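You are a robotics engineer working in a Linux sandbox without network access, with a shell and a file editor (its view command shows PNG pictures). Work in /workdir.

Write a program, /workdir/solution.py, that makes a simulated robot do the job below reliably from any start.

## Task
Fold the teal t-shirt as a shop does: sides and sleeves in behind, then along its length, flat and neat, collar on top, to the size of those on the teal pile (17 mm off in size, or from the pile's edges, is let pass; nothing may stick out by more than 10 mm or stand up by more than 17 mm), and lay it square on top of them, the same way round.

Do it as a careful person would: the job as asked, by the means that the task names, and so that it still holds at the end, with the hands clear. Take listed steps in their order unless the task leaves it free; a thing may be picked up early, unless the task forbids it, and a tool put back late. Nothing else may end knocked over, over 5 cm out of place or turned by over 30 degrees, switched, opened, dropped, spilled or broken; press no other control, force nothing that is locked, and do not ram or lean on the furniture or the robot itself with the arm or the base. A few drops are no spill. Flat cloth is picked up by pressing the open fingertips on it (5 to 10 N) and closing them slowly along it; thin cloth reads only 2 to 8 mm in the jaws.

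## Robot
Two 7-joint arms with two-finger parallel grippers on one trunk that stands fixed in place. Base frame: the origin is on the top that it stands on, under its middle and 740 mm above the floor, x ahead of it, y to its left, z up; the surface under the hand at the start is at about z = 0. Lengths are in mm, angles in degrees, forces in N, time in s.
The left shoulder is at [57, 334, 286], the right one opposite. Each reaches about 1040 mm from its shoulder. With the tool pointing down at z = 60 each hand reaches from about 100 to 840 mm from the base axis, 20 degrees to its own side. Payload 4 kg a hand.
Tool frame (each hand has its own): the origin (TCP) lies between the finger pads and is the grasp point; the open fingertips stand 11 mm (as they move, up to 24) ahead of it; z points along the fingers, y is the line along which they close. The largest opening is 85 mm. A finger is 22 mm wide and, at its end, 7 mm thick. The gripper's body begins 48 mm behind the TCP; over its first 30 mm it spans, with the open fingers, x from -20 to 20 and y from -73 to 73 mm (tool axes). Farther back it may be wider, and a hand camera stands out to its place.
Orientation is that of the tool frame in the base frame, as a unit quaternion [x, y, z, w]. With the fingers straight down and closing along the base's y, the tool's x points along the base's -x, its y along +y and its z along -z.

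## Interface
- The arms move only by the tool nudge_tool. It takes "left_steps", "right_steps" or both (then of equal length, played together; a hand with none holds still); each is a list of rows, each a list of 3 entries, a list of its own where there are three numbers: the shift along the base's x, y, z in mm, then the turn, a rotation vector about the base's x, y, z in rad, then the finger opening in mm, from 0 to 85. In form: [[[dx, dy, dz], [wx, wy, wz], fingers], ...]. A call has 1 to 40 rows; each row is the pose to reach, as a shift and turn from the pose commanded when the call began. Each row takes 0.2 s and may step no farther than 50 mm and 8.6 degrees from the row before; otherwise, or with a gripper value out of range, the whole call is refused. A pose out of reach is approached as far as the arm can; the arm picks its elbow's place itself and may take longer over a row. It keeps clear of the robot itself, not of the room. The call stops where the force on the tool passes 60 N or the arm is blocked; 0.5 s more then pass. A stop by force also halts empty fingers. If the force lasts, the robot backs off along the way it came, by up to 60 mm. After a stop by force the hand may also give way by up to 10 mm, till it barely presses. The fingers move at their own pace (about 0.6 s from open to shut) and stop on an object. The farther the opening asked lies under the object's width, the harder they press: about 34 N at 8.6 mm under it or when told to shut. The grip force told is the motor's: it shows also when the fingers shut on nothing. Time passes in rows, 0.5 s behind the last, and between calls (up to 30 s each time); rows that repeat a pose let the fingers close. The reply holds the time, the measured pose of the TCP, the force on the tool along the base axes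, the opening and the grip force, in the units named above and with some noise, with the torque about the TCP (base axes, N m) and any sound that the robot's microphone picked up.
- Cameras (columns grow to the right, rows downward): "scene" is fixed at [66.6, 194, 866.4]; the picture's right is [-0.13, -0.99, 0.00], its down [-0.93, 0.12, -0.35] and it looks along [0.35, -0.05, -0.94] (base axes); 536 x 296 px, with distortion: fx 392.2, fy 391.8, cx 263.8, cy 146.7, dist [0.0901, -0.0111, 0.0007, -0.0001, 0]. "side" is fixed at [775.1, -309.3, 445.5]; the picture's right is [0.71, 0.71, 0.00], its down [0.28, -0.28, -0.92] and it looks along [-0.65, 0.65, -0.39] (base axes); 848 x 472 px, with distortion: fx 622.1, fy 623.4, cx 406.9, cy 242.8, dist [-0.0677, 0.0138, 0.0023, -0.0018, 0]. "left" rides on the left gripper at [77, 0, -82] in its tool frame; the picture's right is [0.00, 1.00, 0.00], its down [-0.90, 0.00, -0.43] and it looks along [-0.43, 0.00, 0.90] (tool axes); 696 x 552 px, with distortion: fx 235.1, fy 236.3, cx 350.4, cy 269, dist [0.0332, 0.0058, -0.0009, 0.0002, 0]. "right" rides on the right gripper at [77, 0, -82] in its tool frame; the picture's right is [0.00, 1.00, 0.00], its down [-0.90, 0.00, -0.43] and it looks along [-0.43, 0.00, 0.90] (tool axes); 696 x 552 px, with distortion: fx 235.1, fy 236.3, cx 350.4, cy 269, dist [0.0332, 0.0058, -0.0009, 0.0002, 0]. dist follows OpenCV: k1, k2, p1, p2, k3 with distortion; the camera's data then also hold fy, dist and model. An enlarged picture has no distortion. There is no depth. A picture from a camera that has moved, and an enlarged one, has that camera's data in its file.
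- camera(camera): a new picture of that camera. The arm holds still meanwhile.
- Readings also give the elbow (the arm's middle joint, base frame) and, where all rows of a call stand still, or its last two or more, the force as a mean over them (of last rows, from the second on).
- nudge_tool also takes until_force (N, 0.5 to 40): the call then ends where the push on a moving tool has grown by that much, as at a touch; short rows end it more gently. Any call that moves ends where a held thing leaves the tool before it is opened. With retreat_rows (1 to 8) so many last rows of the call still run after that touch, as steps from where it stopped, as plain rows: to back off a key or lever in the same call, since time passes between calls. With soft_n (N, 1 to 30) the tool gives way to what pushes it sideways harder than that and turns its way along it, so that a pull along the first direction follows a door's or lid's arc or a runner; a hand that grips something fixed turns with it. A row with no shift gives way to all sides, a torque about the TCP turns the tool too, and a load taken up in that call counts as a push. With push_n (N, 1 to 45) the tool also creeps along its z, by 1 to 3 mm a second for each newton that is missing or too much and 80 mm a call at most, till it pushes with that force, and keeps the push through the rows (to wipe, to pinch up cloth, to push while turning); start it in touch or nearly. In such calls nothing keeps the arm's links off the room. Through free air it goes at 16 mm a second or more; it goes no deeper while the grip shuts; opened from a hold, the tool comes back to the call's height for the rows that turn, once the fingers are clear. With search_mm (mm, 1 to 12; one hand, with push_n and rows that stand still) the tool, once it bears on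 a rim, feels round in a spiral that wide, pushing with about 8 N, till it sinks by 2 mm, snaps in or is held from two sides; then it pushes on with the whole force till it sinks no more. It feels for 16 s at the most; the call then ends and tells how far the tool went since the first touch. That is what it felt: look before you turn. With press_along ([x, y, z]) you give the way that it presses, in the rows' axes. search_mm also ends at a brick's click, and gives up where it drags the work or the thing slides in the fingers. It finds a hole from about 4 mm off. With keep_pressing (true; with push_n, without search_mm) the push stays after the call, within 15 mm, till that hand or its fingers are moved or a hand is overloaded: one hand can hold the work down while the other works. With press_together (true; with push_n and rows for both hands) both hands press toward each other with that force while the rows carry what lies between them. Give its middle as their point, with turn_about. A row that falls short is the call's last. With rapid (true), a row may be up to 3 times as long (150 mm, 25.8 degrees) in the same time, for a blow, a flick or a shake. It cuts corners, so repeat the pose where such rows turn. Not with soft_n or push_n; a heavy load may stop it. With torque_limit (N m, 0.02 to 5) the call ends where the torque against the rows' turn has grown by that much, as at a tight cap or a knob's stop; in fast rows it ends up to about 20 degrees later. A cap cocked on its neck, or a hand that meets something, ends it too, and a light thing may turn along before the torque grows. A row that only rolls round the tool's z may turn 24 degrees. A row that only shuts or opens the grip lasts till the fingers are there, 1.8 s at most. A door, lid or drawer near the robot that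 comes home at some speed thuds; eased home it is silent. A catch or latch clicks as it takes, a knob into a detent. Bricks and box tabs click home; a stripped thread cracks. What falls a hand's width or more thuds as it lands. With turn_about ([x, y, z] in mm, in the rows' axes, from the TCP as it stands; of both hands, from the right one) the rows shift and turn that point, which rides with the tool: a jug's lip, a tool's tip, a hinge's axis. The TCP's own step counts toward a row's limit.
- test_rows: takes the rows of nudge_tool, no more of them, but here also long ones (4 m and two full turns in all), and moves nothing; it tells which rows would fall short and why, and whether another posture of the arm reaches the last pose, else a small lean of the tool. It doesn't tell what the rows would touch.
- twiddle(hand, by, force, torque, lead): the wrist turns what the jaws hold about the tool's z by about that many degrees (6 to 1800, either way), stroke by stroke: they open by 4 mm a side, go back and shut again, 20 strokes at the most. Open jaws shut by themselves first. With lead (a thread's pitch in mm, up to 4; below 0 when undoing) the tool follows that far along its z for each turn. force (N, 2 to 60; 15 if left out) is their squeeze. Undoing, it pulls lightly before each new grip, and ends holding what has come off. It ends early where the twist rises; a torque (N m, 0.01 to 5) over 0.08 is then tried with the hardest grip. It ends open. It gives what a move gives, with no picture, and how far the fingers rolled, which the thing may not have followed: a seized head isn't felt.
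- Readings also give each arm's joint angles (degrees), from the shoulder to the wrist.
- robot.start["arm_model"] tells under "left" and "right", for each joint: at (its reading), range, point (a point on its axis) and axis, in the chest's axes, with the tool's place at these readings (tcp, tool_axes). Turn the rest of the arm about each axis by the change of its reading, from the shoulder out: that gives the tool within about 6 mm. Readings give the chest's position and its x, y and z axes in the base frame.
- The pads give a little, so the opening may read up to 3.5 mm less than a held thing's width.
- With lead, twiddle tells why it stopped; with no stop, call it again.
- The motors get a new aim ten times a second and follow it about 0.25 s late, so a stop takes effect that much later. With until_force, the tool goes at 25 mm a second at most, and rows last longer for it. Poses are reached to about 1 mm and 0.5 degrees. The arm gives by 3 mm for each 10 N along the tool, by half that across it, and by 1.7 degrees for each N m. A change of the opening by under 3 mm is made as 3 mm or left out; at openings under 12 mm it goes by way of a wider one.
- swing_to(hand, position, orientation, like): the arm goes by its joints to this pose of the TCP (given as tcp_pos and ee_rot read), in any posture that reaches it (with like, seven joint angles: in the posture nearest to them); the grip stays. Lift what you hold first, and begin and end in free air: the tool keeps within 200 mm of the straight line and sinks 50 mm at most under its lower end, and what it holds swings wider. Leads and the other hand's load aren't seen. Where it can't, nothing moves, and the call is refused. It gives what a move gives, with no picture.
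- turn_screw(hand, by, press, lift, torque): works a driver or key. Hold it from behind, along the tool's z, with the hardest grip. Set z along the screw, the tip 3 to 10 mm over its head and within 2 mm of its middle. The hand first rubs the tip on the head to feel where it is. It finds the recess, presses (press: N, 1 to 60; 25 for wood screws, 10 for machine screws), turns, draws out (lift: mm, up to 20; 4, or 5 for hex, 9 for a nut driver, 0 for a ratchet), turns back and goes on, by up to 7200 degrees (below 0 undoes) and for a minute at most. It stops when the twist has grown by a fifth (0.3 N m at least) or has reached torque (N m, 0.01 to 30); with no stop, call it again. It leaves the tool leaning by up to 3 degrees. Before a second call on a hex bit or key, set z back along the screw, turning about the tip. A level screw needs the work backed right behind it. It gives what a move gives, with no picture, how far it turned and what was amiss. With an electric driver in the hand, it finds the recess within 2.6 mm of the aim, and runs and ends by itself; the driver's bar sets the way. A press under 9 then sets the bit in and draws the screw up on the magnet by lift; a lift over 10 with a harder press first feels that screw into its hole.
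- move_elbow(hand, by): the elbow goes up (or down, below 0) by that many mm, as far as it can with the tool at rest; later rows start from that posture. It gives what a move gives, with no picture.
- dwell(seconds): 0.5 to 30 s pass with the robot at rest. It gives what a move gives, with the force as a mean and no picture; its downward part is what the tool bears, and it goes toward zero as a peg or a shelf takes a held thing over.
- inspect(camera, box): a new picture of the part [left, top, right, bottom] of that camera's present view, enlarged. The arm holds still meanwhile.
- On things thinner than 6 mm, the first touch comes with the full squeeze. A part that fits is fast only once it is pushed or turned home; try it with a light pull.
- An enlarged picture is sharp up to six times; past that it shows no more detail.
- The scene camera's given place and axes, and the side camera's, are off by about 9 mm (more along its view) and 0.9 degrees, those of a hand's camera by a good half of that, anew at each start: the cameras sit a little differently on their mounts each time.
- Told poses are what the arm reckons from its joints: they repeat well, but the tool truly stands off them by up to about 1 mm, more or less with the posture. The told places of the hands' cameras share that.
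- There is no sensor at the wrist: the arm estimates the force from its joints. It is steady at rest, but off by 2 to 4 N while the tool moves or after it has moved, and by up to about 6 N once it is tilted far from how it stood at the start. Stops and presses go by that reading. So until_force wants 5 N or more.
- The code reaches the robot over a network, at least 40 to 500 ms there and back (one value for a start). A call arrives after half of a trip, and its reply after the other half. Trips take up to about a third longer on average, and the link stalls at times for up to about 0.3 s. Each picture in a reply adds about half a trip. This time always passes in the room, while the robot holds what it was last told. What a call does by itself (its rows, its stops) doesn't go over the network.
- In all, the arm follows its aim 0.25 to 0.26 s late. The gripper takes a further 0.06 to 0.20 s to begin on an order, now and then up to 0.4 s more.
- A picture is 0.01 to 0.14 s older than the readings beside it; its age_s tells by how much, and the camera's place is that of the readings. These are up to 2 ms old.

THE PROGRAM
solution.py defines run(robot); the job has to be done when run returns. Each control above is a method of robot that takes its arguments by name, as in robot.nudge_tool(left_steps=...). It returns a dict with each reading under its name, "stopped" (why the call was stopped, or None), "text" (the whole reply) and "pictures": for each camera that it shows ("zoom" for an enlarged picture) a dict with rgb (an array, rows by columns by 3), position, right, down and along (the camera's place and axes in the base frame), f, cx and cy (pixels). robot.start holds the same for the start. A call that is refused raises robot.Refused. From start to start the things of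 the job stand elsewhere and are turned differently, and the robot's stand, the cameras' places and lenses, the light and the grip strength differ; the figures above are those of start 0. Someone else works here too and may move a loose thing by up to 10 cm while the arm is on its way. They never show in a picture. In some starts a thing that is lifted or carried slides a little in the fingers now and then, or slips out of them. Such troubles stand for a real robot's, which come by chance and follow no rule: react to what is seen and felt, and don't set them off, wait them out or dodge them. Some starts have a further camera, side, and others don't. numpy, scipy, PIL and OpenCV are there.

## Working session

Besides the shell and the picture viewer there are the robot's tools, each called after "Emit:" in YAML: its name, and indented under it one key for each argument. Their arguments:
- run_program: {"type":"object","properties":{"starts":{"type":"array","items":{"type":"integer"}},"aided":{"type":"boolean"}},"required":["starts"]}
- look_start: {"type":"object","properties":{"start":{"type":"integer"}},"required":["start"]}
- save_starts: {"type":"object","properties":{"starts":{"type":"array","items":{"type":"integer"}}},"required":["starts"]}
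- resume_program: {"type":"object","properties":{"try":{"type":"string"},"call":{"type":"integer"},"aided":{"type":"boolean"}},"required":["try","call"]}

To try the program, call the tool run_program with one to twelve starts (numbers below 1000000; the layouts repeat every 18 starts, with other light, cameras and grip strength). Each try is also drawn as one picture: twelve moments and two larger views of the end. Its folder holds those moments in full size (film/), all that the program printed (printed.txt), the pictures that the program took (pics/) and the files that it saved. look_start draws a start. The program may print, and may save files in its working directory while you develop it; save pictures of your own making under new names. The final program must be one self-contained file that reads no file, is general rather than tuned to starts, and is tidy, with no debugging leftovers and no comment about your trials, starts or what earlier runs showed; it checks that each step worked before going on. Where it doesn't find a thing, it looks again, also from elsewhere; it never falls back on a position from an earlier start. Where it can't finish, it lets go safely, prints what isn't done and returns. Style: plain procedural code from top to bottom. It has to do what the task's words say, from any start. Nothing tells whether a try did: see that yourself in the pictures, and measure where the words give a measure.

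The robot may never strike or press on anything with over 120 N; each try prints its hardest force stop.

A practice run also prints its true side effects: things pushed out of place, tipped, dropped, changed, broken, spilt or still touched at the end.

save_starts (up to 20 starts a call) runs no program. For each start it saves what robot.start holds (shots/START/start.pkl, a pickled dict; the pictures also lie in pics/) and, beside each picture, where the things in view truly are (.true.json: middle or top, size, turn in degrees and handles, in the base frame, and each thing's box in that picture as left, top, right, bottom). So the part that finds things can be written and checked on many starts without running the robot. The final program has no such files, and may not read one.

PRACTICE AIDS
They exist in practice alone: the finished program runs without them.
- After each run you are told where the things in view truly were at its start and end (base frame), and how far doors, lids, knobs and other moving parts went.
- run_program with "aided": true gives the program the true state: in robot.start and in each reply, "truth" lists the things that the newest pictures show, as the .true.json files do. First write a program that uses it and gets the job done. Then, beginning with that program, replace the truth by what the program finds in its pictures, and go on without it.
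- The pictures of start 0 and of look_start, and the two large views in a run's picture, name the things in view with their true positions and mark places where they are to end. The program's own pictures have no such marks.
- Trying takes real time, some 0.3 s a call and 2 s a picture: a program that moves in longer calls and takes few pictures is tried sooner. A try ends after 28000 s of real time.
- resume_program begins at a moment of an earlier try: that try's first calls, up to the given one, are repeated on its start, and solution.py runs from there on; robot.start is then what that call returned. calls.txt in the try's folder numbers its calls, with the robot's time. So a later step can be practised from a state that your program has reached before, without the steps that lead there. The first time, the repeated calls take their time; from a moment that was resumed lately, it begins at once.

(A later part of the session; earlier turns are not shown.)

View /tmp/a.png

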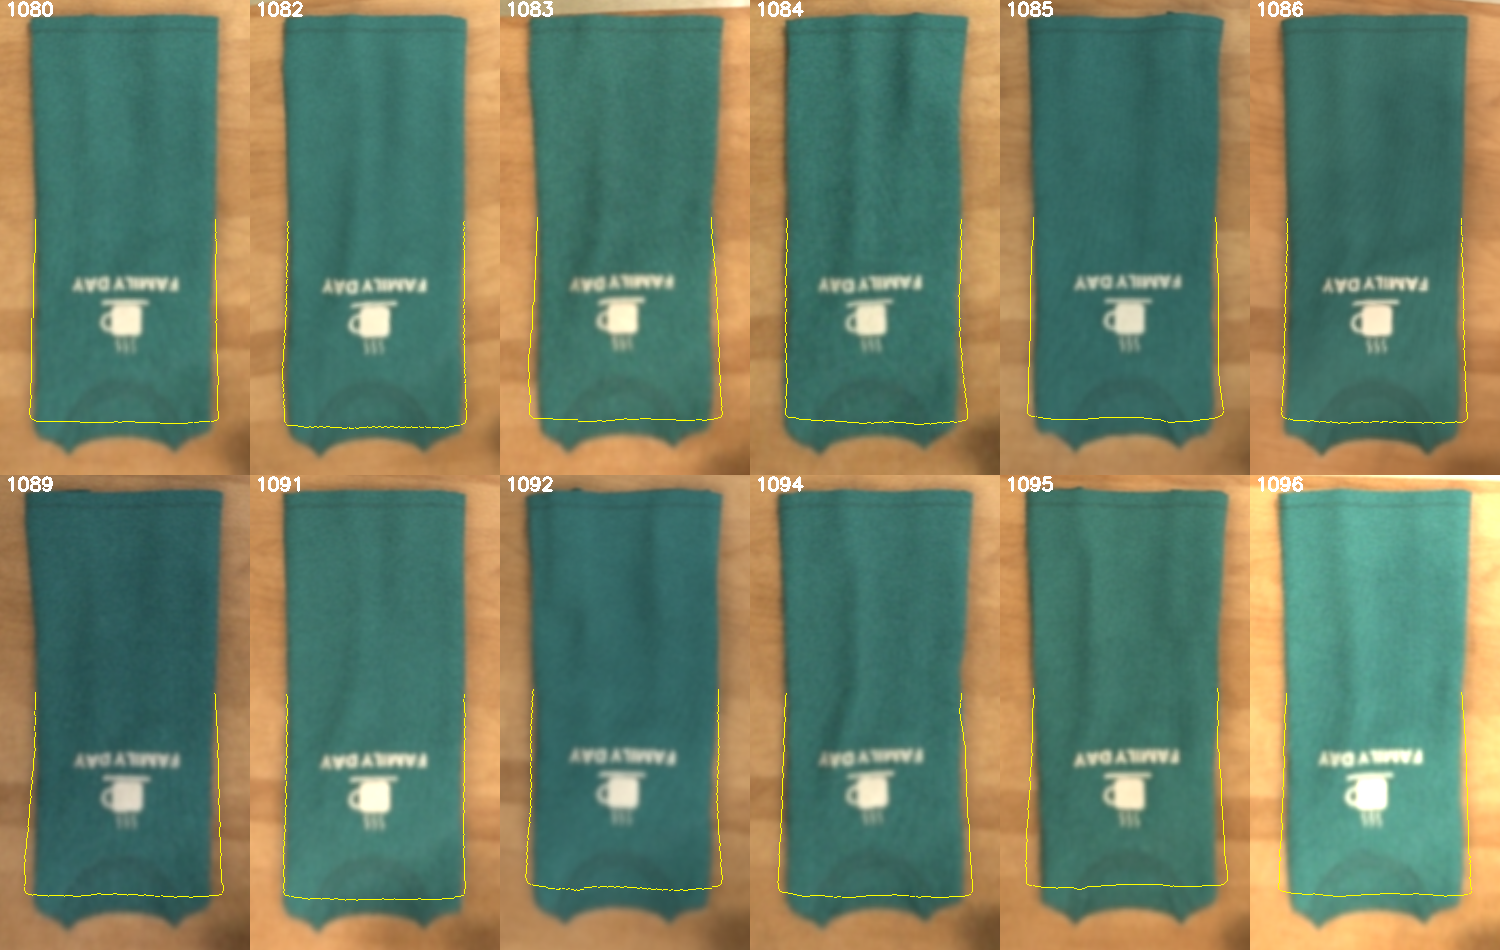

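```bash
cd /workdir && cat dev/main.py
```

```text
"""Fold the teal t-shirt as a shop does and lay it on the teal pile.

The shirt lies face up, so every fold goes underneath: both hands pinch the fold line and lift it
until the part beyond hangs free, then lay the line down again so that this part trails in under
the rest. The last fold is laid down on the pile. Lengths are in mm, angles in degrees.
"""
import cv2
import numpy as np
from scipy.optimize import least_squares
from scipy.spatial import cKDTree
from scipy.spatial.transform import Rotation as Rot

HANDS = ('left', 'right')
SIGN = {'left': 1, 'right': -1}
UP = np.array([0., 0., 1.])
FINGERTIPS = 24.                 # from the TCP to the shut fingertips
AREA = (40, 700, -680, 560)      # the part of the table that is searched: x from, to, y from, to
CLOTH_Z = 3.                     # height of a flat shirt's edge
FOLD_Z = 6.                      # height of a folded edge
NEAREST_X = 145.                 # a collar nearer than this would bring the right arm close to the trunk

SIDE_OPENING = 44.               # wide enough to catch the shirt's front and back
LENGTH_OPENING = 62.             # wide enough to catch the folded sides too
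SIDE_ALLOWANCE = 5.              # cloth that the bend of a side fold takes up
LENGTH_ALLOWANCE = 11.           # the same for the fold along the length
SPREADING = 15.                  # the strip grows this much wider as it is patted and laid down
TAPER = 2.                       # the strip is made this much narrower a side at the shoulders
PINCH_INSET = 30.                # of the pinches for the last fold, from the strip's edges
PINCH_LEAN = {'left': 30., 'right': 14.}
TUCK = 16.                       # extra outward lean that keeps the hanging sides folded in


# ---------------------------------------------------------------- seeing

def heading(angle):
    return np.array([np.cos(np.radians(angle)), np.sin(np.radians(angle)), 0.])


def bearing(direction):
    return np.degrees(np.arctan2(direction[1], direction[0]))


def disc(radius):
    return cv2.getStructuringElement(cv2.MORPH_ELLIPSE, (2 * radius + 1, 2 * radius + 1))


def camera_pose(picture, mount):
    """Place and axes of a picture's camera, corrected by its mount's shift and turn."""
    axes = np.column_stack([picture['right'], picture['down'], picture['along']])
    turn = Rot.from_rotvec(np.radians(mount[3:])).as_matrix()
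    return np.array(picture['position']) + axes @ mount[:3], axes @ turn


def top_view(picture, mount, z):
    """The picture as a map of the plane at height z, a pixel a millimetre, with x along its rows."""
    place, axes = camera_pose(picture, mount)
    xs, ys = np.meshgrid(np.arange(*AREA[:2]), np.arange(*AREA[2:]), indexing='ij')
    rays = ((np.dstack([xs, ys, np.full(xs.shape, z)]) - place) @ axes).astype(np.float32)
    x, y = (rays[..., i] / np.maximum(rays[..., 2], 1) for i in (0, 1))
    k1, k2, p1, p2, k3 = picture.get('dist', [0] * 5)
    r2 = np.minimum(x * x + y * y, 5)
    radial = 1 + r2 * (k1 + r2 * (k2 + r2 * k3))
    bent_x = x * radial + 2 * p1 * x * y + p2 * (r2 + 2 * x * x)
    bent_y = y * radial + p1 * (r2 + 2 * y * y) + 2 * p2 * x * y
    columns = (picture['f'] * bent_x + picture['cx']).astype(np.float32)
    rows = (picture.get('fy', picture['f']) * bent_y + picture['cy']).astype(np.float32)
    rgb = cv2.GaussianBlur(np.asarray(picture['rgb'], np.float32), (0, 0), 0.7)
    return cv2.remap(rgb, columns, rows, cv2.INTER_LINEAR)


def teal_things(picture, mount, z):
    """The teal things in a picture, largest first, with their prints and what shows of their outlines."""
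    red, green, blue = cv2.split(top_view(picture, mount, z))
    tint = ((green + blue) / 2 - red) / (red + green + blue + 30)
    teal = ((tint > 0.06) & (blue < 1.5 * green) & (green < 1.6 * blue)).astype(np.uint8)
    cloth = cv2.dilate(cv2.morphologyEx(teal, cv2.MORPH_OPEN, disc(2)), disc(3)) & (tint > -0.035)
    cv2.drawContours(cloth, cv2.findContours(cloth, cv2.RETR_EXTERNAL, cv2.CHAIN_APPROX_NONE)[0], -1, 1, -1)
    count, cores = cv2.connectedComponents(cv2.erode(cloth, disc(22)))
    away = [cv2.distanceTransform((cores != i).astype(np.uint8), cv2.DIST_L2, 5) for i in range(1, count)]
    origin = np.array([AREA[0], AREA[2], z], float)
    things = []
    for distance in away:
        body = cloth & (distance <= np.min(away, axis=0)) & (distance < 120)
        contour = max(cv2.findContours(body, cv2.RETR_EXTERNAL, cv2.CHAIN_APPROX_NONE)[0], key=cv2.contourArea)
        if cv2.contourArea(contour) < 6000:
            continue
        edge = contour[:, 0, ::-1].astype(float)
        along = np.roll(edge, -6, 0) - np.roll(edge, 6, 0)
        normal = along[:, ::-1] * [1, -1] / (np.linalg.norm(along, axis=1, keepdims=True) + 1e-9)
        beside = np.clip(np.rint(edge + 4 * normal).astype(int), 0, np.array(tint.shape) - 1)
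        on_table = (tint[beside[:, 0], beside[:, 1]] < -0.06).astype(np.uint8)
        seen = cv2.erode(on_table[:, None], np.ones((7, 1), np.uint8))[:, 0] > 0
        bright = green > 1.2 * np.median(green[body > 0])
        white = np.argwhere(cv2.erode(body, disc(8)) & (tint < 0.03) & bright)
        things.append({
            'area': cv2.contourArea(contour),
            'seen': seen.mean(),
            'middle': origin + np.append(np.argwhere(body).mean(0), 0),
            'outline': origin + np.pad(edge + 0.5 * normal, ((0, 0), (0, 1))),
            'edge': origin + np.pad(edge + 0.5 * normal, ((0, 0), (0, 1)))[seen],
            'normal': np.pad(normal, ((0, 0), (0, 1)))[seen],
            'print': origin + np.append(white.mean(0), 0) if len(white) > 300 else None})
    return sorted(things, key=lambda thing: -thing['area'])


def nearest(things, place, within):
    """The thing whose middle is nearest to a place, or None."""
    distances = [np.linalg.norm((thing['middle'] - place)[:2]) for thing in things]
    return things[int(np.argmin(distances))] if things and min(distances) < within else None


def calibrate(views):
    """The hand cameras' mount errors that make all views agree on the flat shirt's outline.

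    A view is (hand, picture, the shirt as seen without correction). Also gives the share of the
    last view's outline that still disagrees with the first."""
    rays, normals = [], []
    for _, picture, shirt in views:
        place, axes = camera_pose(picture, np.zeros(6))
        rays.append((shirt['edge'][::4] - place) @ axes)
        normals.append(shirt['normal'][::4])

    def outlines(errors):
        found = []
        for (hand, picture, _), ray in zip(views, rays):
            place, axes = camera_pose(picture, errors[:6] if hand == 'left' else errors[6:])
            way = ray @ axes.T
            found.append(place + way * (CLOTH_Z - place[2]) / way[:, 2:])
        return found

    def misfits(errors, pairs):
        points = outlines(errors)
        gaps = [((points[i][a] - points[j][b]) * normals[j][b]).sum(1) for i, j, a, b in pairs]
        return np.concatenate(gaps + [errors / np.tile([1, 1, 1, 0.1, 0.1, 0.1], 2)])

    errors = np.zeros(12)
    for reach in (25, 15, 8, 5):
        points, pairs = outlines(errors), []
        for j in range(len(views)):
            for i in range(j):
                distance, b = cKDTree(points[j]).query(points[i])
                a = np.flatnonzero((distance < reach) & ((normals[i] * normals[j][b]).sum(1) > 0.9))
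                pairs.append((i, j, a, b[a]))
        errors = least_squares(misfits, errors, args=(pairs,), loss='soft_l1', max_nfev=15).x
    points = outlines(errors)
    misfit = np.mean(cKDTree(points[0]).query(points[-1])[0] > 6)
    return {'left': errors[:6], 'right': errors[6:]}, misfit


def line_through(x, y):
    """Slope and offset of a line through most of the points."""
    line = np.array([0., np.median(y)])
    for limit in (20, 8, 4):
        keep = np.abs(y - np.polyval(line, x)) < limit
        if keep.sum() > 10:
            line = np.polyfit(x[keep], y[keep], 1)
    return line


def measure(thing, ahead, span):
    """A garment's own frame, from its straight end and from its sides over `span` of its length.

    `ahead` points roughly from the collar to that end. The outline is given as `back` from the end
    and `across` to the left of the middle line. Gives None if too little of the edges shows."""
    if len(thing['edge']) < 200:
        return None
    square = np.degrees(np.angle(((thing['normal'] @ [1, 1j, 0]) ** 4).sum())) / 4
    angle = square + 90 * np.round((bearing(ahead) - square) / 90)
    for _ in range(4):
        ahead, side = heading(angle), heading(angle + 90)
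        along, across = (thing['edge'] - thing['middle']) @ ahead, (thing['edge'] - thing['middle']) @ side
        back = along.max() - along
        beside = (back > 15) & (back < span * back.max())
        end = (thing['normal'] @ ahead > 0.8) & (back < 45)
        flanks = [beside & (thing['normal'] @ side * sign > 0.8) for sign in (1, -1)]
        if min(part.sum() for part in flanks + [end]) < 30:
            return None
        left, right = (line_through(along[flank], across[flank]) for flank in flanks)
        slope, far = line_through(across[end], along[end])
        angle += np.degrees(0.35 * (left[0] + right[0]) - 0.3 * slope)
    middle = (np.polyval(left, far) + np.polyval(right, far)) / 2
    origin = (thing['middle'] + far * ahead + middle * side) * [1, 1, 0]
    back, across = (origin - thing['outline']) @ ahead, (thing['outline'] - origin) @ side
    return dict(thing, end=origin, ahead=ahead, side=side, back=back, across=across, length=back.max())


def edges_at(shape, start, stop):
    """Where the left and the right edge run, between two distances back from the end."""
    bands = [(shape['back'] >= back) & (shape['back'] < back + 5) for back in np.arange(start, stop, 5)]
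    spans = [(shape['across'][band].max(), shape['across'][band].min()) for band in bands if band.any()]
    return np.mean(spans, axis=0) if spans else np.zeros(2)


def ends_at(shape, across):
    """How far back the straight end and the collar end lie, at some distance from the middle line."""
    band = np.argsort(np.abs(shape['across'] - across))[:30]
    return shape['back'][band].min(), shape['back'][band].max()


def place_on(shape, back, across):
    return shape['end'] - back * shape['ahead'] + across * shape['side']


def moved_onto(shape, edges):
    """A measured thing, shifted and turned so that it fits the edges that are seen now."""
    tree, own = cKDTree(edges[:, :2]), (shape['edge'] - shape['middle'])[::12]

    def misfits(angle, shifts):
        points = Rot.from_euler('z', angle, degrees=True).apply(own) + shape['middle'] + shifts[:, None]
        return np.minimum(tree.query(points[..., :2], distance_upper_bound=10)[0], 10).mean(1)

    shifts = np.array([(x, y, 0) for x in range(-112, 113, 4) for y in range(-112, 113, 4)])
    unmoved = misfits(0, np.zeros((1, 3)))[0]
    if unmoved < 5.5:
        return shape
    fits = {angle: misfits(angle, shifts) for angle in range(-30, 31, 3)}
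    angle = min(fits, key=lambda angle: fits[angle].min())
    if fits[angle].min() > min(6, unmoved - 1.5):
        return shape
    turn, middle = Rot.from_euler('z', angle, degrees=True), shape['middle'] + shifts[fits[angle].argmin()]
    points = {key: middle + turn.apply(shape[key] - shape['middle']) for key in ('end', 'edge', 'middle')}
    return dict(shape, ahead=turn.apply(shape['ahead']), side=turn.apply(shape['side']), **points)


# ---------------------------------------------------------------- moving

def tool(yaw, lean=np.zeros(3)):
    """The tool pointing down; its wrist leans toward `lean`, by as many degrees as that is long."""
    down = Rot.from_euler('z', yaw, degrees=True) * Rot.from_quat([0, 1, 0, 0])
    return Rot.from_rotvec(np.radians(np.cross(UP, lean))) * down


def tip_pose(state, hand):
    turn = Rot.from_quat(state['reading'][hand + '_ee_rot'])
    return np.array(state['reading'][hand + '_tcp_pos']) + FINGERTIPS * turn.apply(UP), turn


def rows_through(state, poses, step):
    """Rows that pass through poses; each pose gives (fingertips, turn, opening) for some hands."""
    hands = list(poses[0])
    start = {hand: tip_pose(state, hand) for hand in hands}
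    at = {hand: (np.zeros(3), start[hand][1]) for hand in hands}
    rows = {hand: [] for hand in hands}
    for pose in poses:
        goal = {}
        for hand, (tip, turn, _) in pose.items():
            goal[hand] = (tip - FINGERTIPS * turn.apply(UP) - state['reading'][hand + '_tcp_pos'], turn)
        turns = {hand: (goal[hand][1] * at[hand][1].inv()).as_rotvec() for hand in hands}
        count = int(max(max(np.linalg.norm(goal[hand][0] - at[hand][0]) / step,
                            np.degrees(np.linalg.norm(turns[hand])) / 8) for hand in hands)) + 1
        for hand in hands:
            for part in np.arange(1, count + 1) / count:
                shift = at[hand][0] + part * (goal[hand][0] - at[hand][0])
                turn = Rot.from_rotvec(part * turns[hand]) * at[hand][1] * start[hand][1].inv()
                rows[hand].append([shift.tolist(), turn.as_rotvec().tolist(), float(pose[hand][2])])
        at = goal
    return {hand + '_steps': rows[hand] for hand in hands}


def move(robot, state, poses, step=45., **options):
    """Pass through poses; tells whether the hands arrived."""
    rows = rows_through(state, poses, step)
    if len(next(iter(rows.values()))) > 40:
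        half = len(poses) // 2
        return all(move(robot, state, part, step, **options) for part in (poses[:half], poses[half:]))
    state['reading'] = robot.nudge_tool(**rows, **options)
    short = max(np.linalg.norm(tip_pose(state, hand)[0] - pose[0]) for hand, pose in poses[-1].items())
    return not state['reading']['stopped'] and short < 15


def must_move(robot, state, poses, step=45.):
    """As move, but tries once more for the last pose, and gives up if that fails too."""
    if not move(robot, state, poses, step) and not move(robot, state, poses[-1:], step):
        raise RuntimeError('the hands could not get where they had to go')


def in_place(state, opening, rise=0.):
    """The pose that both hands stand in, with another opening and perhaps higher up."""
    return {hand: (tip_pose(state, hand)[0] + rise * UP, tip_pose(state, hand)[1], opening) for hand in HANDS}


def thinnest_grip(state):
    return min(state['reading'][hand + '_finger_gap'] for hand in HANDS)


def down_at(x, y, z, yaw=180.):
    return np.array([x, y, z], float), tool(yaw), 85.


def photograph(robot, hand):
    return robot.camera(camera=hand)['pictures'][hand]


def face_the_table(robot, state):
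    """Turn both hands so that their cameras stand ahead of them, with room in the wrists both ways."""
    goals = {'right': ([400, -330, 350], [10, 15, 0, 100, 0, 70, -80]),
             'left': ([400, 100, 390], [0, 25, -10, 90, 5, 70, -20])}
    for hand, (position, posture) in goals.items():
        try:
< truncated lines 301-381 >
... shirt:
                return shirt
    raise RuntimeError('the shirt was not found lying face up')


def still_there(robot, state, shirt):
    """Whether the edges that the hands see close by are where the shirt was measured."""
    gaps = []
    for hand in HANDS:
        picture = photograph(robot, hand)
        for thing in teal_things(picture, state['mounts'][hand], shirt['middle'][2]):
            close = np.linalg.norm((thing['edge'] - tip_pose(state, hand)[0])[:, :2], axis=1) < 130
            gaps.extend(cKDTree(shirt['outline']).query(thing['edge'][close])[0])
    return len(gaps) > 60 and np.mean(np.array(gaps) > 10) < 0.35


# ---------------------------------------------------------------- folding

def pinch(robot, state, grip, opening, enough):
    """Press the open fingertips on the cloth and shut them; tells whether enough plies were caught.

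    grip(height, opening) gives both hands' pose over the places to pinch."""
    for width in (opening, opening + 10):
        touch = 2 - 3 * (width / 52) ** 2 - 2 * (width < 50)
        move(robot, state, [grip(12, width)])
        move(robot, state, [grip(touch, width)], 7.)
        rows = [[[0, 0, 0], [0, 0, 0], gap] for gap in (width, width / 2, 0)]
        state['reading'] = robot.nudge_tool(left_steps=rows, right_steps=rows, push_n=8.5, press_along=[0, 0, -1])
        if thinnest_grip(state) >= (enough if width == opening else 2.8):
            return True
        move(robot, state, [in_place(state, width)])
        move(robot, state, [in_place(state, width, 20)])
    return False


def pat(robot, state, spots, turn, low):
    """Press the shut fingertips down to the height `low` on each hand's spots, one after the other."""
    def over(i, rise):
        return {hand: (places[i] + (low + rise) * UP, turn, 0.) for hand, places in spots.items()}

    count = len(next(iter(spots.values())))
    must_move(robot, state, [over(0, 100), over(0, 40)])
    move(robot, state, [over(i, rise) for i in range(count) for rise in (40, 0, 0, 0, 40)], 49.)
    must_move(robot, state, [over(-1, 100)])


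def draw_forward(robot, state, shirt):
    """Press on both corners of the hem and slide the shirt away from the trunk."""
    way = np.array([NEAREST_X + 10 - shirt['outline'][:, 0].min(), 0, 0])
    corners = dict(zip(HANDS, edges_at(shirt, 15, 60) + [-22, 22]))

    def over(z, shift):
        return {hand: (place_on(shirt, 24, corners[hand]) + shift + z * UP, tool(180), 0.) for hand in HANDS}

    must_move(robot, state, [over(190, 0 * way), over(14, 0 * way)])
    move(robot, state, [over(0, 0 * way)], 7.)
    move(robot, state, [over(0, way)], 8., push_n=7., press_along=[0, 0, -1])
    must_move(robot, state, [in_place(state, 0, 40), in_place(state, 0, 130)])
    state['shirt_place'] = state['shirt_place'] + way


def side_pinches(shirt, whole, half, sign):
    """The two places on a side's fold line that are pinched, at the hem and at the shoulder."""
    lines = np.array([half + TAPER, half - TAPER]) * sign
    if sign > 0:
        hem_edges = edges_at(shirt, 15, 70)
        shoulder_edges = edges_at(shirt, whole['length'] - 120, whole['length'] - 50)
        lines = np.array([hem_edges[1], shoulder_edges[1]]) + 2 * lines - SIDE_ALLOWANCE
        lines[0] = min(lines[0], hem_edges[0] - (whole['half'] - half - TAPER) + 5)
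    return {'left': place_on(shirt, ends_at(shirt, lines[0])[0] + 20, lines[0]),
            'right': place_on(shirt, ends_at(shirt, lines[1])[1] - 22, lines[1])}


def fold_side(robot, state, shirt, whole, half, sign):
    """Fold one side and its sleeve in behind; sign is 1 for the robot's left and -1 for its right."""
    places = side_pinches(shirt, whole, half, sign)
    ahead, out = shirt['ahead'], sign * shirt['side']
    turn = tool(180 + bearing(ahead))

    def grip(z, opening=0., outward=0., taut=0.):
        return {hand: (places[hand] + z * UP + outward * out + SIGN[hand] * taut * ahead, turn, opening)
                for hand in HANDS}

    must_move(robot, state, [grip(190, SIDE_OPENING), grip(35, SIDE_OPENING)])
    if not still_there(robot, state, shirt) or not pinch(robot, state, grip, SIDE_OPENING, 2.8):
        must_move(robot, state, [grip(150, SIDE_OPENING)])
        return False

    ridge = SIDE_OPENING / 2 - 3
    flap = whole['span'] - half
    arc = [(-0.44, 0.74), (-1.06, 1.14), (-1.01, 0.97), (-0.79, 0.82), (-0.62, 0.53), (-0.27, 0.36)]
    # The first fold also draws the shirt to where the right hand reaches its other shoulder well.
    drag = np.clip(min(places['right'][1] + 60, places['left'][1] + 100), 25, 110) if sign < 0 else 25.
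    move(robot, state, [grip(15)])
    for offset in (0, 60):
        drag = max(drag, offset + 25)
        poses = [grip(high * flap - ridge, 0, wide * flap + offset, 6) for wide, high in arc]
        poses += [grip(26, 0, offset + 10 - ridge, 6), grip(18, 0, drag - 8 - ridge, 6), grip(8, 0, drag - ridge, 6)]
        if move(robot, state, poses, 36.):
            break
    else:
        raise RuntimeError('the hands could not carry the side over')
    held = thinnest_grip(state) > 1
    move(robot, state, [in_place(state, SIDE_OPENING, 2)] * 2 + [in_place(state, SIDE_OPENING, 45)], 20.)
    must_move(robot, state, [in_place(state, SIDE_OPENING, 100)])
    state['shirt_place'] = state['shirt_place'] + (drag - 30) * out
    return held


def sticks_out(shirt, half, sign):
    """Whether cloth lies well beyond a side's fold line, judged from the print in the chest's middle."""
    middle = (shirt['print'] - shirt['end']) @ shirt['side']
    return (sign * (shirt['across'] - middle)).max() > half + 32


def fold_sides(robot, state, pile):
    """Fold both sides in, to the pile's width; gives the strip that is left."""
    shirt = find_shirt(robot, state, CLOTH_Z, 0.5)
    for _ in range(2):
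        if shirt['outline'][:, 0].min() < NEAREST_X - 15:
            draw_forward(robot, state, shirt)
            shirt = find_shirt(robot, state, CLOTH_Z, 0.5)
    whole = {'length': shirt['length'], 'half': np.ptp(edges_at(shirt, 20, 150)) / 2,
             'span': np.ptp(shirt['across']) / 2}
    half = (pile['width'] - SPREADING) / 2 + SIDE_ALLOWANCE
    for sign, name in ((-1, 'right'), (1, 'left')):
        for _ in range(4):
            fold_side(robot, state, shirt, whole, half, sign)
            shirt = find_shirt(robot, state, FOLD_Z, 0.5 if sign < 0 else 0.85)
            if not sticks_out(shirt, half, sign):
                break
        else:
            raise RuntimeError(f'the {name} side and sleeve could not be folded in')
    return shirt


def crease_sides(robot, state, strip):
    """Pat both side folds flat, so that they stay shut while the strip hangs."""
    backs = np.linspace(14, strip['length'] - 34, 16)
    for edge, inward in ((1, 12), (0, -12)):
        spots = [place_on(strip, back, edges_at(strip, back - 15, back + 15)[edge] + inward) for back in backs]
        pat(robot, state, {'left': spots[:8], 'right': spots[8:]}, tool(180 + bearing(strip['ahead'])), 1.)


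def hanging(middle, ahead, z, spread, opening=0., tuck=0., tilts=(0., 0.)):
    """Both hands on the fold across the shirt, wrists leaning apart and tilted toward `ahead`."""
    side, pose = np.cross(UP, ahead), {}
    for hand, tilt in zip(HANDS, tilts):
        lean = PINCH_LEAN[hand] + tuck
        turn = Rot.from_rotvec(np.radians(tilt) * side) * tool(bearing(side), SIGN[hand] * lean * side)
        tip = middle + SIGN[hand] * (spread - 0.28 * tuck) * side + (z + 11 * np.sin(np.radians(lean))) * UP
        pose[hand] = (tip, turn, opening)
    return pose


def way_to_pile(robot, state, start, pile, drop, spread):
    """Poses that carry the hanging shirt to the pile, and those that lay it down, within reach."""
    ridge = LENGTH_OPENING / 2 - 4
    ways = []
    for back, low, tilts in ((20, -18, (25, 35)), (8, -10, (25, 40)), (8, -10, (15, 35)), (8, -10, (35, 45)),
                             (-5, 5, (25, 40)), (-5, 5, (10, 30)), (-15, 15, (30, 45))):
        tilts, top = np.array(tilts), pile['top'] + 5

        def over(back, z, share, tuck=TUCK):
            return hanging(place_on(pile, back - 3, 0), pile['ahead'], top + z, spread, 0, tuck,
                           share * tilts + (1 - share) * np.array([0, 20]))

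        carry = [over(pile['length'] + back, drop + 45, 1), over(pile['length'] + back, drop + low - 15, 1)]
        lay = [over(0.77 * pile['length'], 0.76 * drop, 0.8), over(0.4 * pile['length'], 0.43 * drop, 0.4),
               over(ridge, 18, 0, 0)]
        text = robot.test_rows(**rows_through_few(state, [start] + carry + lay))['text']
        if 'fall short' not in text:
            return carry, lay
        ways.append((carry, lay))
    return ways[-1]


def rows_through_few(state, poses):
    """One long row for each pose, for a test of reach."""
    rows = {hand + '_steps': [] for hand in HANDS}
    for pose in poses:
        for hand, (tip, turn, opening) in pose.items():
            shift = tip - FINGERTIPS * turn.apply(UP) - state['reading'][hand + '_tcp_pos']
            twist = (turn * tip_pose(state, hand)[1].inv()).as_rotvec()
            rows[hand + '_steps'].append([shift.tolist(), twist.tolist(), float(opening)])
    return rows


def fold_onto_pile(robot, state, strip, pile):
    """Fold the strip along its length and lay it on the pile; tells whether it was picked up."""
    line = strip['length'] - pile['length'] - LENGTH_ALLOWANCE
    left, right = edges_at(strip, line - 40, line + 40)
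    middle, ahead = place_on(strip, line, (left + right) / 2), strip['ahead']
    spread = (left - right) / 2 - PINCH_INSET
    drop = strip['length'] - line - (LENGTH_OPENING / 2 - 4)

    def grip(z, opening):
        return hanging(middle, ahead, z, spread, opening)

    must_move(robot, state, [hanging(middle, ahead, 220, 130, LENGTH_OPENING), grip(60, LENGTH_OPENING)])
    lifted = hanging(middle, ahead, pile['top'] + drop + 30, spread + 2, 0, TUCK)
    carry, lay = way_to_pile(robot, state, lifted, pile, drop, spread + 2)
    if not still_there(robot, state, strip) or not pinch(robot, state, grip, LENGTH_OPENING, 5.5):
        must_move(robot, state, [hanging(middle, ahead, 220, 130, LENGTH_OPENING)])
        return False

    move(robot, state, [grip(20, 0), hanging(middle, ahead, 130, spread + 2, 0, TUCK), lifted], 36.)
    if thinnest_grip(state) < 1:
        raise RuntimeError('the shirt slipped from the fingers as it was lifted')
    move(robot, state, carry[:1], 40.)
    things = teal_things(photograph(robot, 'left'), state['mounts']['left'], pile['top'] - 8)
    now = moved_onto(pile, np.vstack([thing['edge'] for thing in things])) if things else pile
    if now is not pile:
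        pile.update(now)
        carry, lay = way_to_pile(robot, state, carry[0], pile, drop, spread + 2)
        move(robot, state, carry[:1], 40.)
    move(robot, state, carry[1:], 40.)
    if thinnest_grip(state) < 1:
        raise RuntimeError('the shirt slipped from the fingers on the way to the pile')
    must_move(robot, state, lay, 36.)
    loose = in_place(state, 44, 4)
    clear = {hand: (tip + 36 * UP + 10 * pile['ahead'], turn, 44) for hand, (tip, turn, _) in loose.items()}
    move(robot, state, [loose, loose, clear], 20.)
    must_move(robot, state, [hanging(place_on(pile, 40, 0), pile['ahead'], pile['top'] + 165, 110, 44)])
    return True


def over_pile(pile):
    """The right hand's pose for a look at the pile from above."""
    x, y, _ = place_on(pile, pile['length'] / 2 - 5, 0)
    return {'right': down_at(x, y, pile['top'] + 230, 180 + bearing(pile['ahead']))}


def flatten(robot, state, pile):
    """Pat the folded shirt flat; each pat draws it a little, so they go to its two sides by turns."""
    move(robot, state, [dict(over_pile(pile), left=down_at(430, 100, 300, 90))])
    edge, backs = pile['width'] / 2 - 18, np.linspace(16, pile['length'] - 40, 7)
    spots = [(back, (-1) ** i * across) for i, back in enumerate(backs[::-1]) for across in (edge, -edge)]
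    spots += [(16, share * edge) for share in (-0.6, -0.2, 0.2, 0.6)]
    spots += [(back, (-1) ** i * across) for i, back in enumerate(backs[2:6]) for across in (28, -28)]
    turn = tool(180 + bearing(pile['ahead']), 12 * heading(0))
    pat(robot, state, {'right': [place_on(pile, *spot) for spot in spots]}, turn, pile['top'] + 18)


def check_result(robot, state, pile):
    """Look at the folded shirt from above; gives what is amiss with it."""
    must_move(robot, state, [over_pile(pile)])
    things = teal_things(photograph(robot, 'right'), state['mounts']['right'], pile['top'] + 18)
    packet = nearest(things, pile['middle'], 120)
    if not packet or packet['print'] is None:
        return ['the shirt does not show face up on the pile']
    back, across = (pile['end'] - packet['outline']) @ pile['ahead'], (packet['outline'] - pile['end']) @ pile['side']
    beyond = {'folded': -back.min(), 'collar': back.max() - pile['length'],
              'left': across.max() - pile['width'] / 2, 'right': -across.min() - pile['width'] / 2}
    beyond_size = {'length': beyond['folded'] + beyond['collar'], 'width': beyond['left'] + beyond['right']}
    return ([f"its {name} edge is {value:+.0f} mm from the pile's" for name, value in beyond.items() if abs(value) > 17]
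            + [f"its {name} is {value:+.0f} mm off the pile's" for name, value in beyond_size.items() if abs(value) > 17])


def let_go(robot, state):
    """Set down whatever the hands hold and take them clear of it."""
    try:
        if min(tip_pose(state, hand)[0][2] for hand in HANDS) > 80 and thinnest_grip(state) < 15:
            move(robot, state, [in_place(state, 0, 80 - min(tip_pose(state, hand)[0][2] for hand in HANDS))], 30.)
        move(robot, state, [in_place(state, 60)] * 2)
        move(robot, state, [in_place(state, 60, max(0, 200 - min(tip_pose(state, hand)[0][2] for hand in HANDS)))])
    except robot.Refused as refusal:
        print('The hands could not be taken clear:', refusal)


def run(robot):
    state = {'reading': robot.start}
    try:
        face_the_table(robot, state)
        survey(robot, state)
        pile = find_pile(robot, state)
        crease_sides(robot, state, fold_sides(robot, state, pile))
        for _ in range(3):
            pile = find_pile(robot, state)
            if fold_onto_pile(robot, state, find_shirt(robot, state, FOLD_Z, 0.85), pile):
                break
        else:
            raise RuntimeError('the shirt could not be picked up for the fold along its length')
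        flatten(robot, state, pile)
        faults = check_result(robot, state, pile)
    except (RuntimeError, robot.Refused) as trouble:
        print('Not done: the shirt is not folded onto the pile, because', trouble)
        let_go(robot, state)
        return
    if faults:
        print('Not done as asked: the shirt lies on the pile, but', '; '.join(faults))
    else:
        print('The shirt is folded and lies square on the pile.')
```

```bash
cd /workdir && cat dev/wrap.py dev/var.py; ls dev; ls runs | tail -15
```

```text
# ======== development wrapper
import time as _time
_STARTS = [[371,119],[301,131],[339,79],[387,34],[322,59],[324,143],[320,54],[352,103],[342,27],[299,94],[301,80],[370,96],[355,99],[361,96],[344,73],[386,96],[381,65],[322,71]]
def _log(*a):
    with open('log.txt', 'a') as f: print(*a, file=f)
class _Proxy:
    def __init__(s, robot): s.r = robot; s.start = robot.start; s.Refused = robot.Refused; s.truth = {}; s.n = 0; s.t0 = _time.time()
    def __getattr__(s, name):
        def call(**kw):
            r = getattr(s.r, name)(**kw); s.n += 1
            for t in r.get('truth', []):
                if t['name'] == 'teal t-shirt': s.truth['shirt'] = t
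                elif t['name'].startswith('folded') and t['centre'][2] > 20: s.truth['pile'] = t
            extra = [l for l in r['text'].split('\n') if not l.startswith(('left_', 'right_', 'chest', 'clock', 'left joints', 'right joints'))]
            if name == 'test_rows': _log(s.n, 'TEST', extra); return r
            if name == 'camera': _log(s.n, 'camera', kw); return r
            _log(s.n, name[:5], 't=%.1f' % r['clock'], *['| %s %.0f,%.0f,%.1f Fz%.1f gap %.1f/%.0f' % (h[0], *r[h + '_tcp_pos'], r[h + '_ft_force'][2], r[h + '_finger_gap'], r[h + '_gripper_force']) for h in HANDS], 'STOP ' + str(r['stopped']) if r['stopped'] else '', 'TEXT ' + str(extra) if extra else '')
            return r
        return call
def _trace(name, show):
    f = globals()[name]
    def g(*a, **k):
        out = f(*a, **k); _log('##', name, show(out, *a)); return out
    globals()[name] = g
def _r(v): return np.round(np.array(v, float), 1).tolist()
def _rel(P, o, u):
    P = np.array(P, float); return np.round(np.c_[(P - o) @ u, (P - o) @ np.cross(UP, u), P[:, 2]]).astype(int).tolist()
def _shirt(o, robot, *a):
    T = robot.truth.get('shirt')
    return _r([*o['end'][:2], bearing(o['ahead']), o['length'], o['seen']]), 'widths', _r([np.ptp(edges_at(o, b, b + 40)) for b in (10, 190, 360)]), 'print', _r((o['print'] - o['end']) @ o['side']), (_rel(T['own_corners'] + [T['neck']], o['end'], o['ahead']), T['top_z']) if T else ''
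def _pile(o, robot, *a):
    T = robot.truth.get('pile'); e = ''
    if T: e = _rel([o['end']], np.array(T['centre']), heading(T['yaw'] - 90)), _r(bearing(o['ahead']) - T['yaw'] + 90)
    return _r([*o['end'][:2], bearing(o['ahead']), o['length'], o['width'], o['top'], o['seen']]), e
def _end(o, robot, state, pile):
    import pickle; pickle.dump((state['mounts'], pile), open('state.pkl', 'wb'))
    T = robot.truth.get('shirt'); P = robot.truth.get('pile')
    if not T or not P: return o
    c, u = np.array(P['centre']) * [1, 1, 0], heading(P['yaw'] - 90)
    return o, 'END', _rel(T['own_corners'] + [T['neck']], c, u), _rel(T['corners'], c, u), T['top_z'], round(_time.time() - robot.t0)
_trace('calibrate', lambda o, v: (len(v), _r(o[0]['left']), _r(o[0]['right']), round(o[1], 2)))
_trace('find_shirt', _shirt); _trace('find_pile', _pile); _trace('check_result', _end)
_trace('still_there', lambda o, *a: o); _trace('fold_side', lambda o, *a: o)
_trace('pinch', lambda o, robot, state, *a: (o, [state['reading'][h + '_finger_gap'] for h in HANDS]))
_run = run
def run(robot):
    T = [t for t in robot.start.get('truth', []) if t['name'] == 'teal t-shirt']
    if T:
        k = int(np.argmin([np.hypot(T[0]['centre'][0] - a, T[0]['centre'][1] - b) for a, b in _STARTS]))
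        globals().update(_VARIANTS.get(k, {})); _log('layout', k, _VARIANTS.get(k, {}))
    _run(_Proxy(robot))
def _top(robot, tag):
    T = robot.truth.get('shirt')
    if T: _log('## TOP', tag, T['top_z'], T['centre'])
def _stereo(robot, state, pile, tag):
    for a in (-75, 75, 0):
        p = place_on(pile, pile['length'] / 2 + 15, a)
        move(robot, state, [{'right': down_at(p[0], p[1], pile['top'] + 150, 180 + bearing(pile['ahead']))}])
        photograph(robot, 'right')
    _top(robot, tag)
_pat = pat
def pat(robot, state, spots, turn, low):
    if len(spots) == 1: photograph(robot, 'right'); _top(robot, 'pre')
    _pat(robot, state, spots, turn, low)
_cr = check_result
def check_result(robot, state, pile):
    _stereo(robot, state, pile, 'after')
    return _cr(robot, state, pile)
_trace('moved_onto', lambda o, shape, e: o is shape)
_B = dict(TUCK=13.); _C = dict(TUCK=9.)
_VARIANTS = {}
brief.py
e1.py
e2.py
e3.py
e4.py
e5.py
e6.py
e7.py
endview.py
final_view.py
hmap.py
hmap2.py
lib0.py
m.png
m1.png
m2.png
main.py
main010.py
main012.py
mont.py
orth.py
p1.py
probe_sum.py
sheet.py
sheet_right.png
sheet_scene.png
sheet_side.png
strip_view.py
t1.py
t2.py
t3.py
t4.py
t5.py
t6.py
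t7.py
var.py
var010.py
vis.py
wrap.py
012_start730
012_start733
012_start737
013_start1080
013_start1082
013_start1083
013_start1084
013_start1085
013_start1086
013_start1089
013_start1091
013_start1092
013_start1094
013_start1095
013_start1096
```

```bash
cd /workdir && sed -n 295,385p dev/main.py
```

```text
    """Turn both hands so that their cameras stand ahead of them, with room in the wrists both ways."""
    goals = {'right': ([400, -330, 350], [10, 15, 0, 100, 0, 70, -80]),
             'left': ([400, 100, 390], [0, 25, -10, 90, 5, 70, -20])}
    for hand, (position, posture) in goals.items():
        try:
            state['reading'] = robot.swing_to(hand=hand, position=position,
                                              orientation=tool(180).as_quat().tolist(), like=posture)
        except robot.Refused:
            must_move(robot, state, [{hand: down_at(*position, yaw=90)}, {hand: down_at(*position)}])


# ---------------------------------------------------------------- finding the shirt and the pile

def survey(robot, state):
    """Look at the open shirt from several sides with both hands and calibrate their cameras by it."""
    for y in (100, 170, 40):
        must_move(robot, state, [{'left': down_at(380, y, 380), 'right': down_at(400, -330, 330)}])
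        picture = photograph(robot, 'left')
        things = teal_things(picture, np.zeros(6), CLOTH_Z)
        if not things or things[0]['area'] < 100000 or things[0]['seen'] < 0.8:
            continue
        views, middle = [('left', picture, things[0])], things[0]['middle']
        y = float(np.clip(middle[1], 20, 160))
        stations = [({'left': down_at(370, y - 30, 370, 90), 'right': down_at(370, -380, 280, 90)}, HANDS),
                    ({'left': down_at(480, y + 110, 250, 135), 'right': down_at(450, -250, 220, 135)}, HANDS),
                    ({'left': down_at(450, 350, 300), 'right': down_at(400, y - 90, 340)}, ['right'])]
        for pose, hands in stations:
            must_move(robot, state, [pose])
            for hand in hands:
                picture = photograph(robot, hand)
                shirt = nearest(teal_things(picture, np.zeros(6), CLOTH_Z), middle, 220)
                if shirt and len(shirt['edge']) > 200:
                    views.append((hand, picture, shirt))
        if len(views) >= 5:
            state['mounts'], misfit = calibrate(views)
            state['shirt_place'] = middle
            if misfit < 0.25:
                return
    raise RuntimeError('the open shirt was not seen clearly')


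def find_pile(robot, state):
    """Measure the pile's top shirt: its frame and size, and its height from two views of its print."""
    mount, place = state['mounts']['right'], state.get('pile_place', np.array([350., -350., 0.]))
    for shift in (0, -60, 60, 0):
        sights = []
        for aside in (140, 0):
            x, y = np.clip(place[:2] + (shift - 10, aside), (220, -520), (520, -100))
            must_move(robot, state, [{'left': down_at(430, 200, 330), 'right': down_at(x, y, 290)}])
            picture = photograph(robot, 'right')
            things = [thing for thing in teal_things(picture, mount, 25.)
                      if thing['print'] is not None and 20000 < thing['area'] < 65000 and thing['seen'] > 0.7]
            thing = nearest(things, place, 250)
            if thing:
                sights.append((camera_pose(picture, mount)[0], thing['print']))
                place = thing['middle']
        if len(sights) < 2:
            continue
        (a, to_a), (b, to_b) = sights
        reach = np.linalg.lstsq(np.column_stack([to_a - a, b - to_b]), b - a, rcond=None)[0]
        top = (a + reach[0] * (to_a - a))[2]
        if np.linalg.norm(a + reach[0] * (to_a - a) - b - reach[1] * (to_b - b)) > 5:
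            continue
        thing = nearest(teal_things(picture, mount, top - 10), place, 60)
        if not thing or thing['print'] is None or not 10 < top < 120:
            continue
        pile = measure(thing, thing['print'] - thing['middle'], 0.8)
        if pile:
            state['pile_place'] = place
            return dict(pile, top=top, width=np.ptp(edges_at(pile, 0.6 * pile['length'], 0.85 * pile['length'])))
    raise RuntimeError('the teal pile was not found')


def find_shirt(robot, state, z, span):
    """Measure the shirt from above, as it lies now."""
    for shift in ((0, 0), (-30, 50), (30, -50)):
        x, y = np.clip(state['shirt_place'][:2] + shift + (15, 0), (330, -40), (430, 220))
        must_move(robot, state, [{'left': down_at(x, y, 385), 'right': down_at(340, -330, 260)}])
        things = teal_things(photograph(robot, 'left'), state['mounts']['left'], z)
        thing = nearest([thing for thing in things if thing['area'] > 55000], state['shirt_place'], 250)
        if not thing:
            continue
        state['shirt_place'] = thing['middle']
        if thing['seen'] > 0.85 and thing['print'] is not None:
            shirt = measure(thing, thing['middle'] - thing['print'], span)
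            if shirt:
                return shirt
    raise RuntimeError('the shirt was not found lying face up')


def still_there(robot, state, shirt):
```

```bash
cd /workdir && cat dev/final_view.py dev/hmap2.py dev/brief.py; python dev/hmap2.py /tmp/a.png 013 ' -4,-3,-2' 1080 1082 1083 1084 1085 1086 1089 1091 1092 1094 1095 1096; python dev/final_view.py /tmp/b.png 013
```

```text
import os,sys,glob,json,pickle; sys.path.insert(0,'dev')
from vis import *
from main import camera_pose
out=sys.argv[1]; run=sys.argv[2]; ims=[]; res=.75; g=np.arange(145,-145,-res); U,V=np.meshgrid(g,g,indexing='ij')
for d in sorted(glob.glob('runs/%s_start*'%run)):
    s=d.split('start')[1]
    if len(sys.argv)>3 and s not in sys.argv[3:]: continue
    T=[t for f in glob.glob('shots/%d/pics/*.true.json'%(int(s)%18)) for t in json.load(open(f))['things']]
    pile=max([t for t in T if t['name'].startswith('folded')],key=lambda t:t['centre'][2])
    b=np.radians(pile['yaw']-90); u=np.array([np.cos(b),np.sin(b),0]); v=np.array([-np.sin(b),np.cos(b),0]); c=np.array(pile['centre'])*[1,1,0]
    p=load(sorted(glob.glob(d+'/pics/*_right.png'))[int(os.environ.get('IDX',-1))])
    if os.path.exists(d+'/state.pkl'):
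        pl,ax=camera_pose(p,pickle.load(open(d+'/state.pkl','rb'))[0]['right']); p['position']=pl; p['right'],p['down'],p['along']=ax.T
    uv=project(p,c+U[...,None]*u+V[...,None]*v+[0,0,53]).astype(np.float32); im=cv2.remap(p['rgb'],uv[...,0],uv[...,1],cv2.INTER_CUBIC)[:,:,::-1]
    im=np.clip(im*(110/np.median(im[150:230,100:140,1])),0,255).astype(np.uint8).copy()
    px=lambda a,b:(int((145-b)/res),int((145-a)/res))
    cv2.rectangle(im,px(114.5,94.5),px(-114.5,-94.5),(0,255,255),1); cv2.rectangle(im,px(131.5,111.5),px(-131.5,-111.5),(0,0,255),1)
    cv2.putText(im,s,(5,15),0,.6,(255,255,255),2); ims.append(im)
while len(ims)%4: ims.append(np.zeros_like(ims[0]))
cv2.imwrite(out,np.vstack([np.hstack(ims[i:i+4]) for i in range(0,len(ims),4)]))
import os,sys,glob,json,pickle; sys.path.insert(0,'dev')
from vis import *
from main import camera_pose
# usage: out run idxlist(comma sets;) starts
out=sys.argv[1]; run=sys.argv[2]; sets=[[int(i) for i in t.split(',')] for t in sys.argv[3].split(':')]; rows=[]
res=1.; g=np.arange(140,-140,-res); U,V=np.meshgrid(g,g,indexing='ij')
for s in sys.argv[4:]:
    T=[t for f in glob.glob('shots/%d/pics/*.true.json'%(int(s)%18)) for t in json.load(open(f))['things']]
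    pile=max([t for t in T if t['name'].startswith('folded')],key=lambda t:t['centre'][2])
    b=np.radians(pile['yaw']-90); u=np.array([np.cos(b),np.sin(b),0]); v=np.array([-np.sin(b),np.cos(b),0]); c=np.array(pile['centre'])*[1,1,0]
    mounts=pickle.load(open('runs/%s_start%s/state.pkl'%(run,s),'rb'))[0]
    fs=sorted(glob.glob('runs/%s_start%s/pics/*_right.png'%(run,s))); ims=[]
    for idx in sets:
        ps=[load(fs[i]) for i in idx]
        for p in ps:
            pl,ax=camera_pose(p,mounts['right']); p['position']=pl; p['right'],p['down'],p['along']=ax.T
        zs=np.arange(36,92,1.); cost=[]
        for z in zs:
            P=c+U[...,None]*u+V[...,None]*v+[0,0,z]; I=[]
            for p in ps:
                uv=project(p,P).astype(np.float32); im=cv2.remap(p['rgb'].astype(np.float32).sum(2),uv[...,0],uv[...,1],cv2.INTER_LINEAR)
                im=np.log(im+10); im=cv2.GaussianBlur(im,(0,0),.7)-cv2.GaussianBlur(im,(0,0),2.5); im/=np.sqrt(cv2.GaussianBlur(im*im,(0,0),4))+1e-4; I.append(im)
            cost.append(cv2.GaussianBlur(I[0]*I[2]+I[1]*I[2]+.5*I[0]*I[1],(0,0),6))
        cost=np.array(cost); H=zs[cost.argmax(0)]; conf=cost.max(0)
        im=cv2.applyColorMap(np.clip((H-42)/42*255,0,255).astype(np.uint8),cv2.COLORMAP_TURBO); im[conf<.25]=0
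        px=lambda a,b:(int((140-b)/res),int((140-a)/res))
        uv=project(ps[2],c+U[...,None]*u+V[...,None]*v+[0,0,56]).astype(np.float32); ph=cv2.remap(ps[2]['rgb'],uv[...,0],uv[...,1],cv2.INTER_CUBIC)[:,:,::-1]
        ph=np.clip(ph*1.5,0,255).astype(np.uint8).copy()
        for q in (im,ph): cv2.rectangle(q,px(114.5,94.5),px(-114.5,-94.5),(255,255,255),1)
        for a in range(-80,101,36):
            for b in (-76,-38,0,38,76):
                x,y=px(a,b); cv2.putText(im,'%d'%H[y,x],(x-8,y+4),0,.38,(0,0,0),1)
        cv2.putText(ph,s,(5,15),0,.6,(255,255,255),2); ims+=[ph,im]
    rows.append(np.vstack(ims))
cv2.imwrite(out,np.hstack(rows))
import sys,re,glob
for d in sorted(glob.glob('runs/%s_start*'%sys.argv[1])):
    if len(sys.argv)>2 and d.split('start')[1] not in sys.argv[2:]: continue
    L=open(d+'/log.txt').read().split('\n'); print('==',d.split('start')[1],L[0] if L[0].startswith('layout') else '')
    fs=[l for l in L if l.startswith('## find_shirt')]
    print(' pile',[re.findall(r'[-\d.]+',l)[3:6] for l in L if l.startswith('## find_pile')],'pinch',[l[9:].replace('True','T') for l in L if l.startswith('## pinch')])
    for l in fs[-2:]:
        m=re.search(r"'widths', (\[.*?\]), 'print', ([-\d.]+).*?([\d.]+)\)\)$",l); print(' strip',m.groups() if m else l[:120])
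    t=[l.split()[2]+':'+l.split()[3] for l in L if l.startswith('## TOP')]
    if t: print(' ',*t)
    for l in L:
        if l.startswith('## check_result') and 'END' in l: print('  ',re.sub(r".*'END', \[\[.*?\]\], ",'',l) if 'END' in l else l)
        if 'STOP' in l or 'TEXT' in l or 'False' in l: print('  !',l[:200])
```

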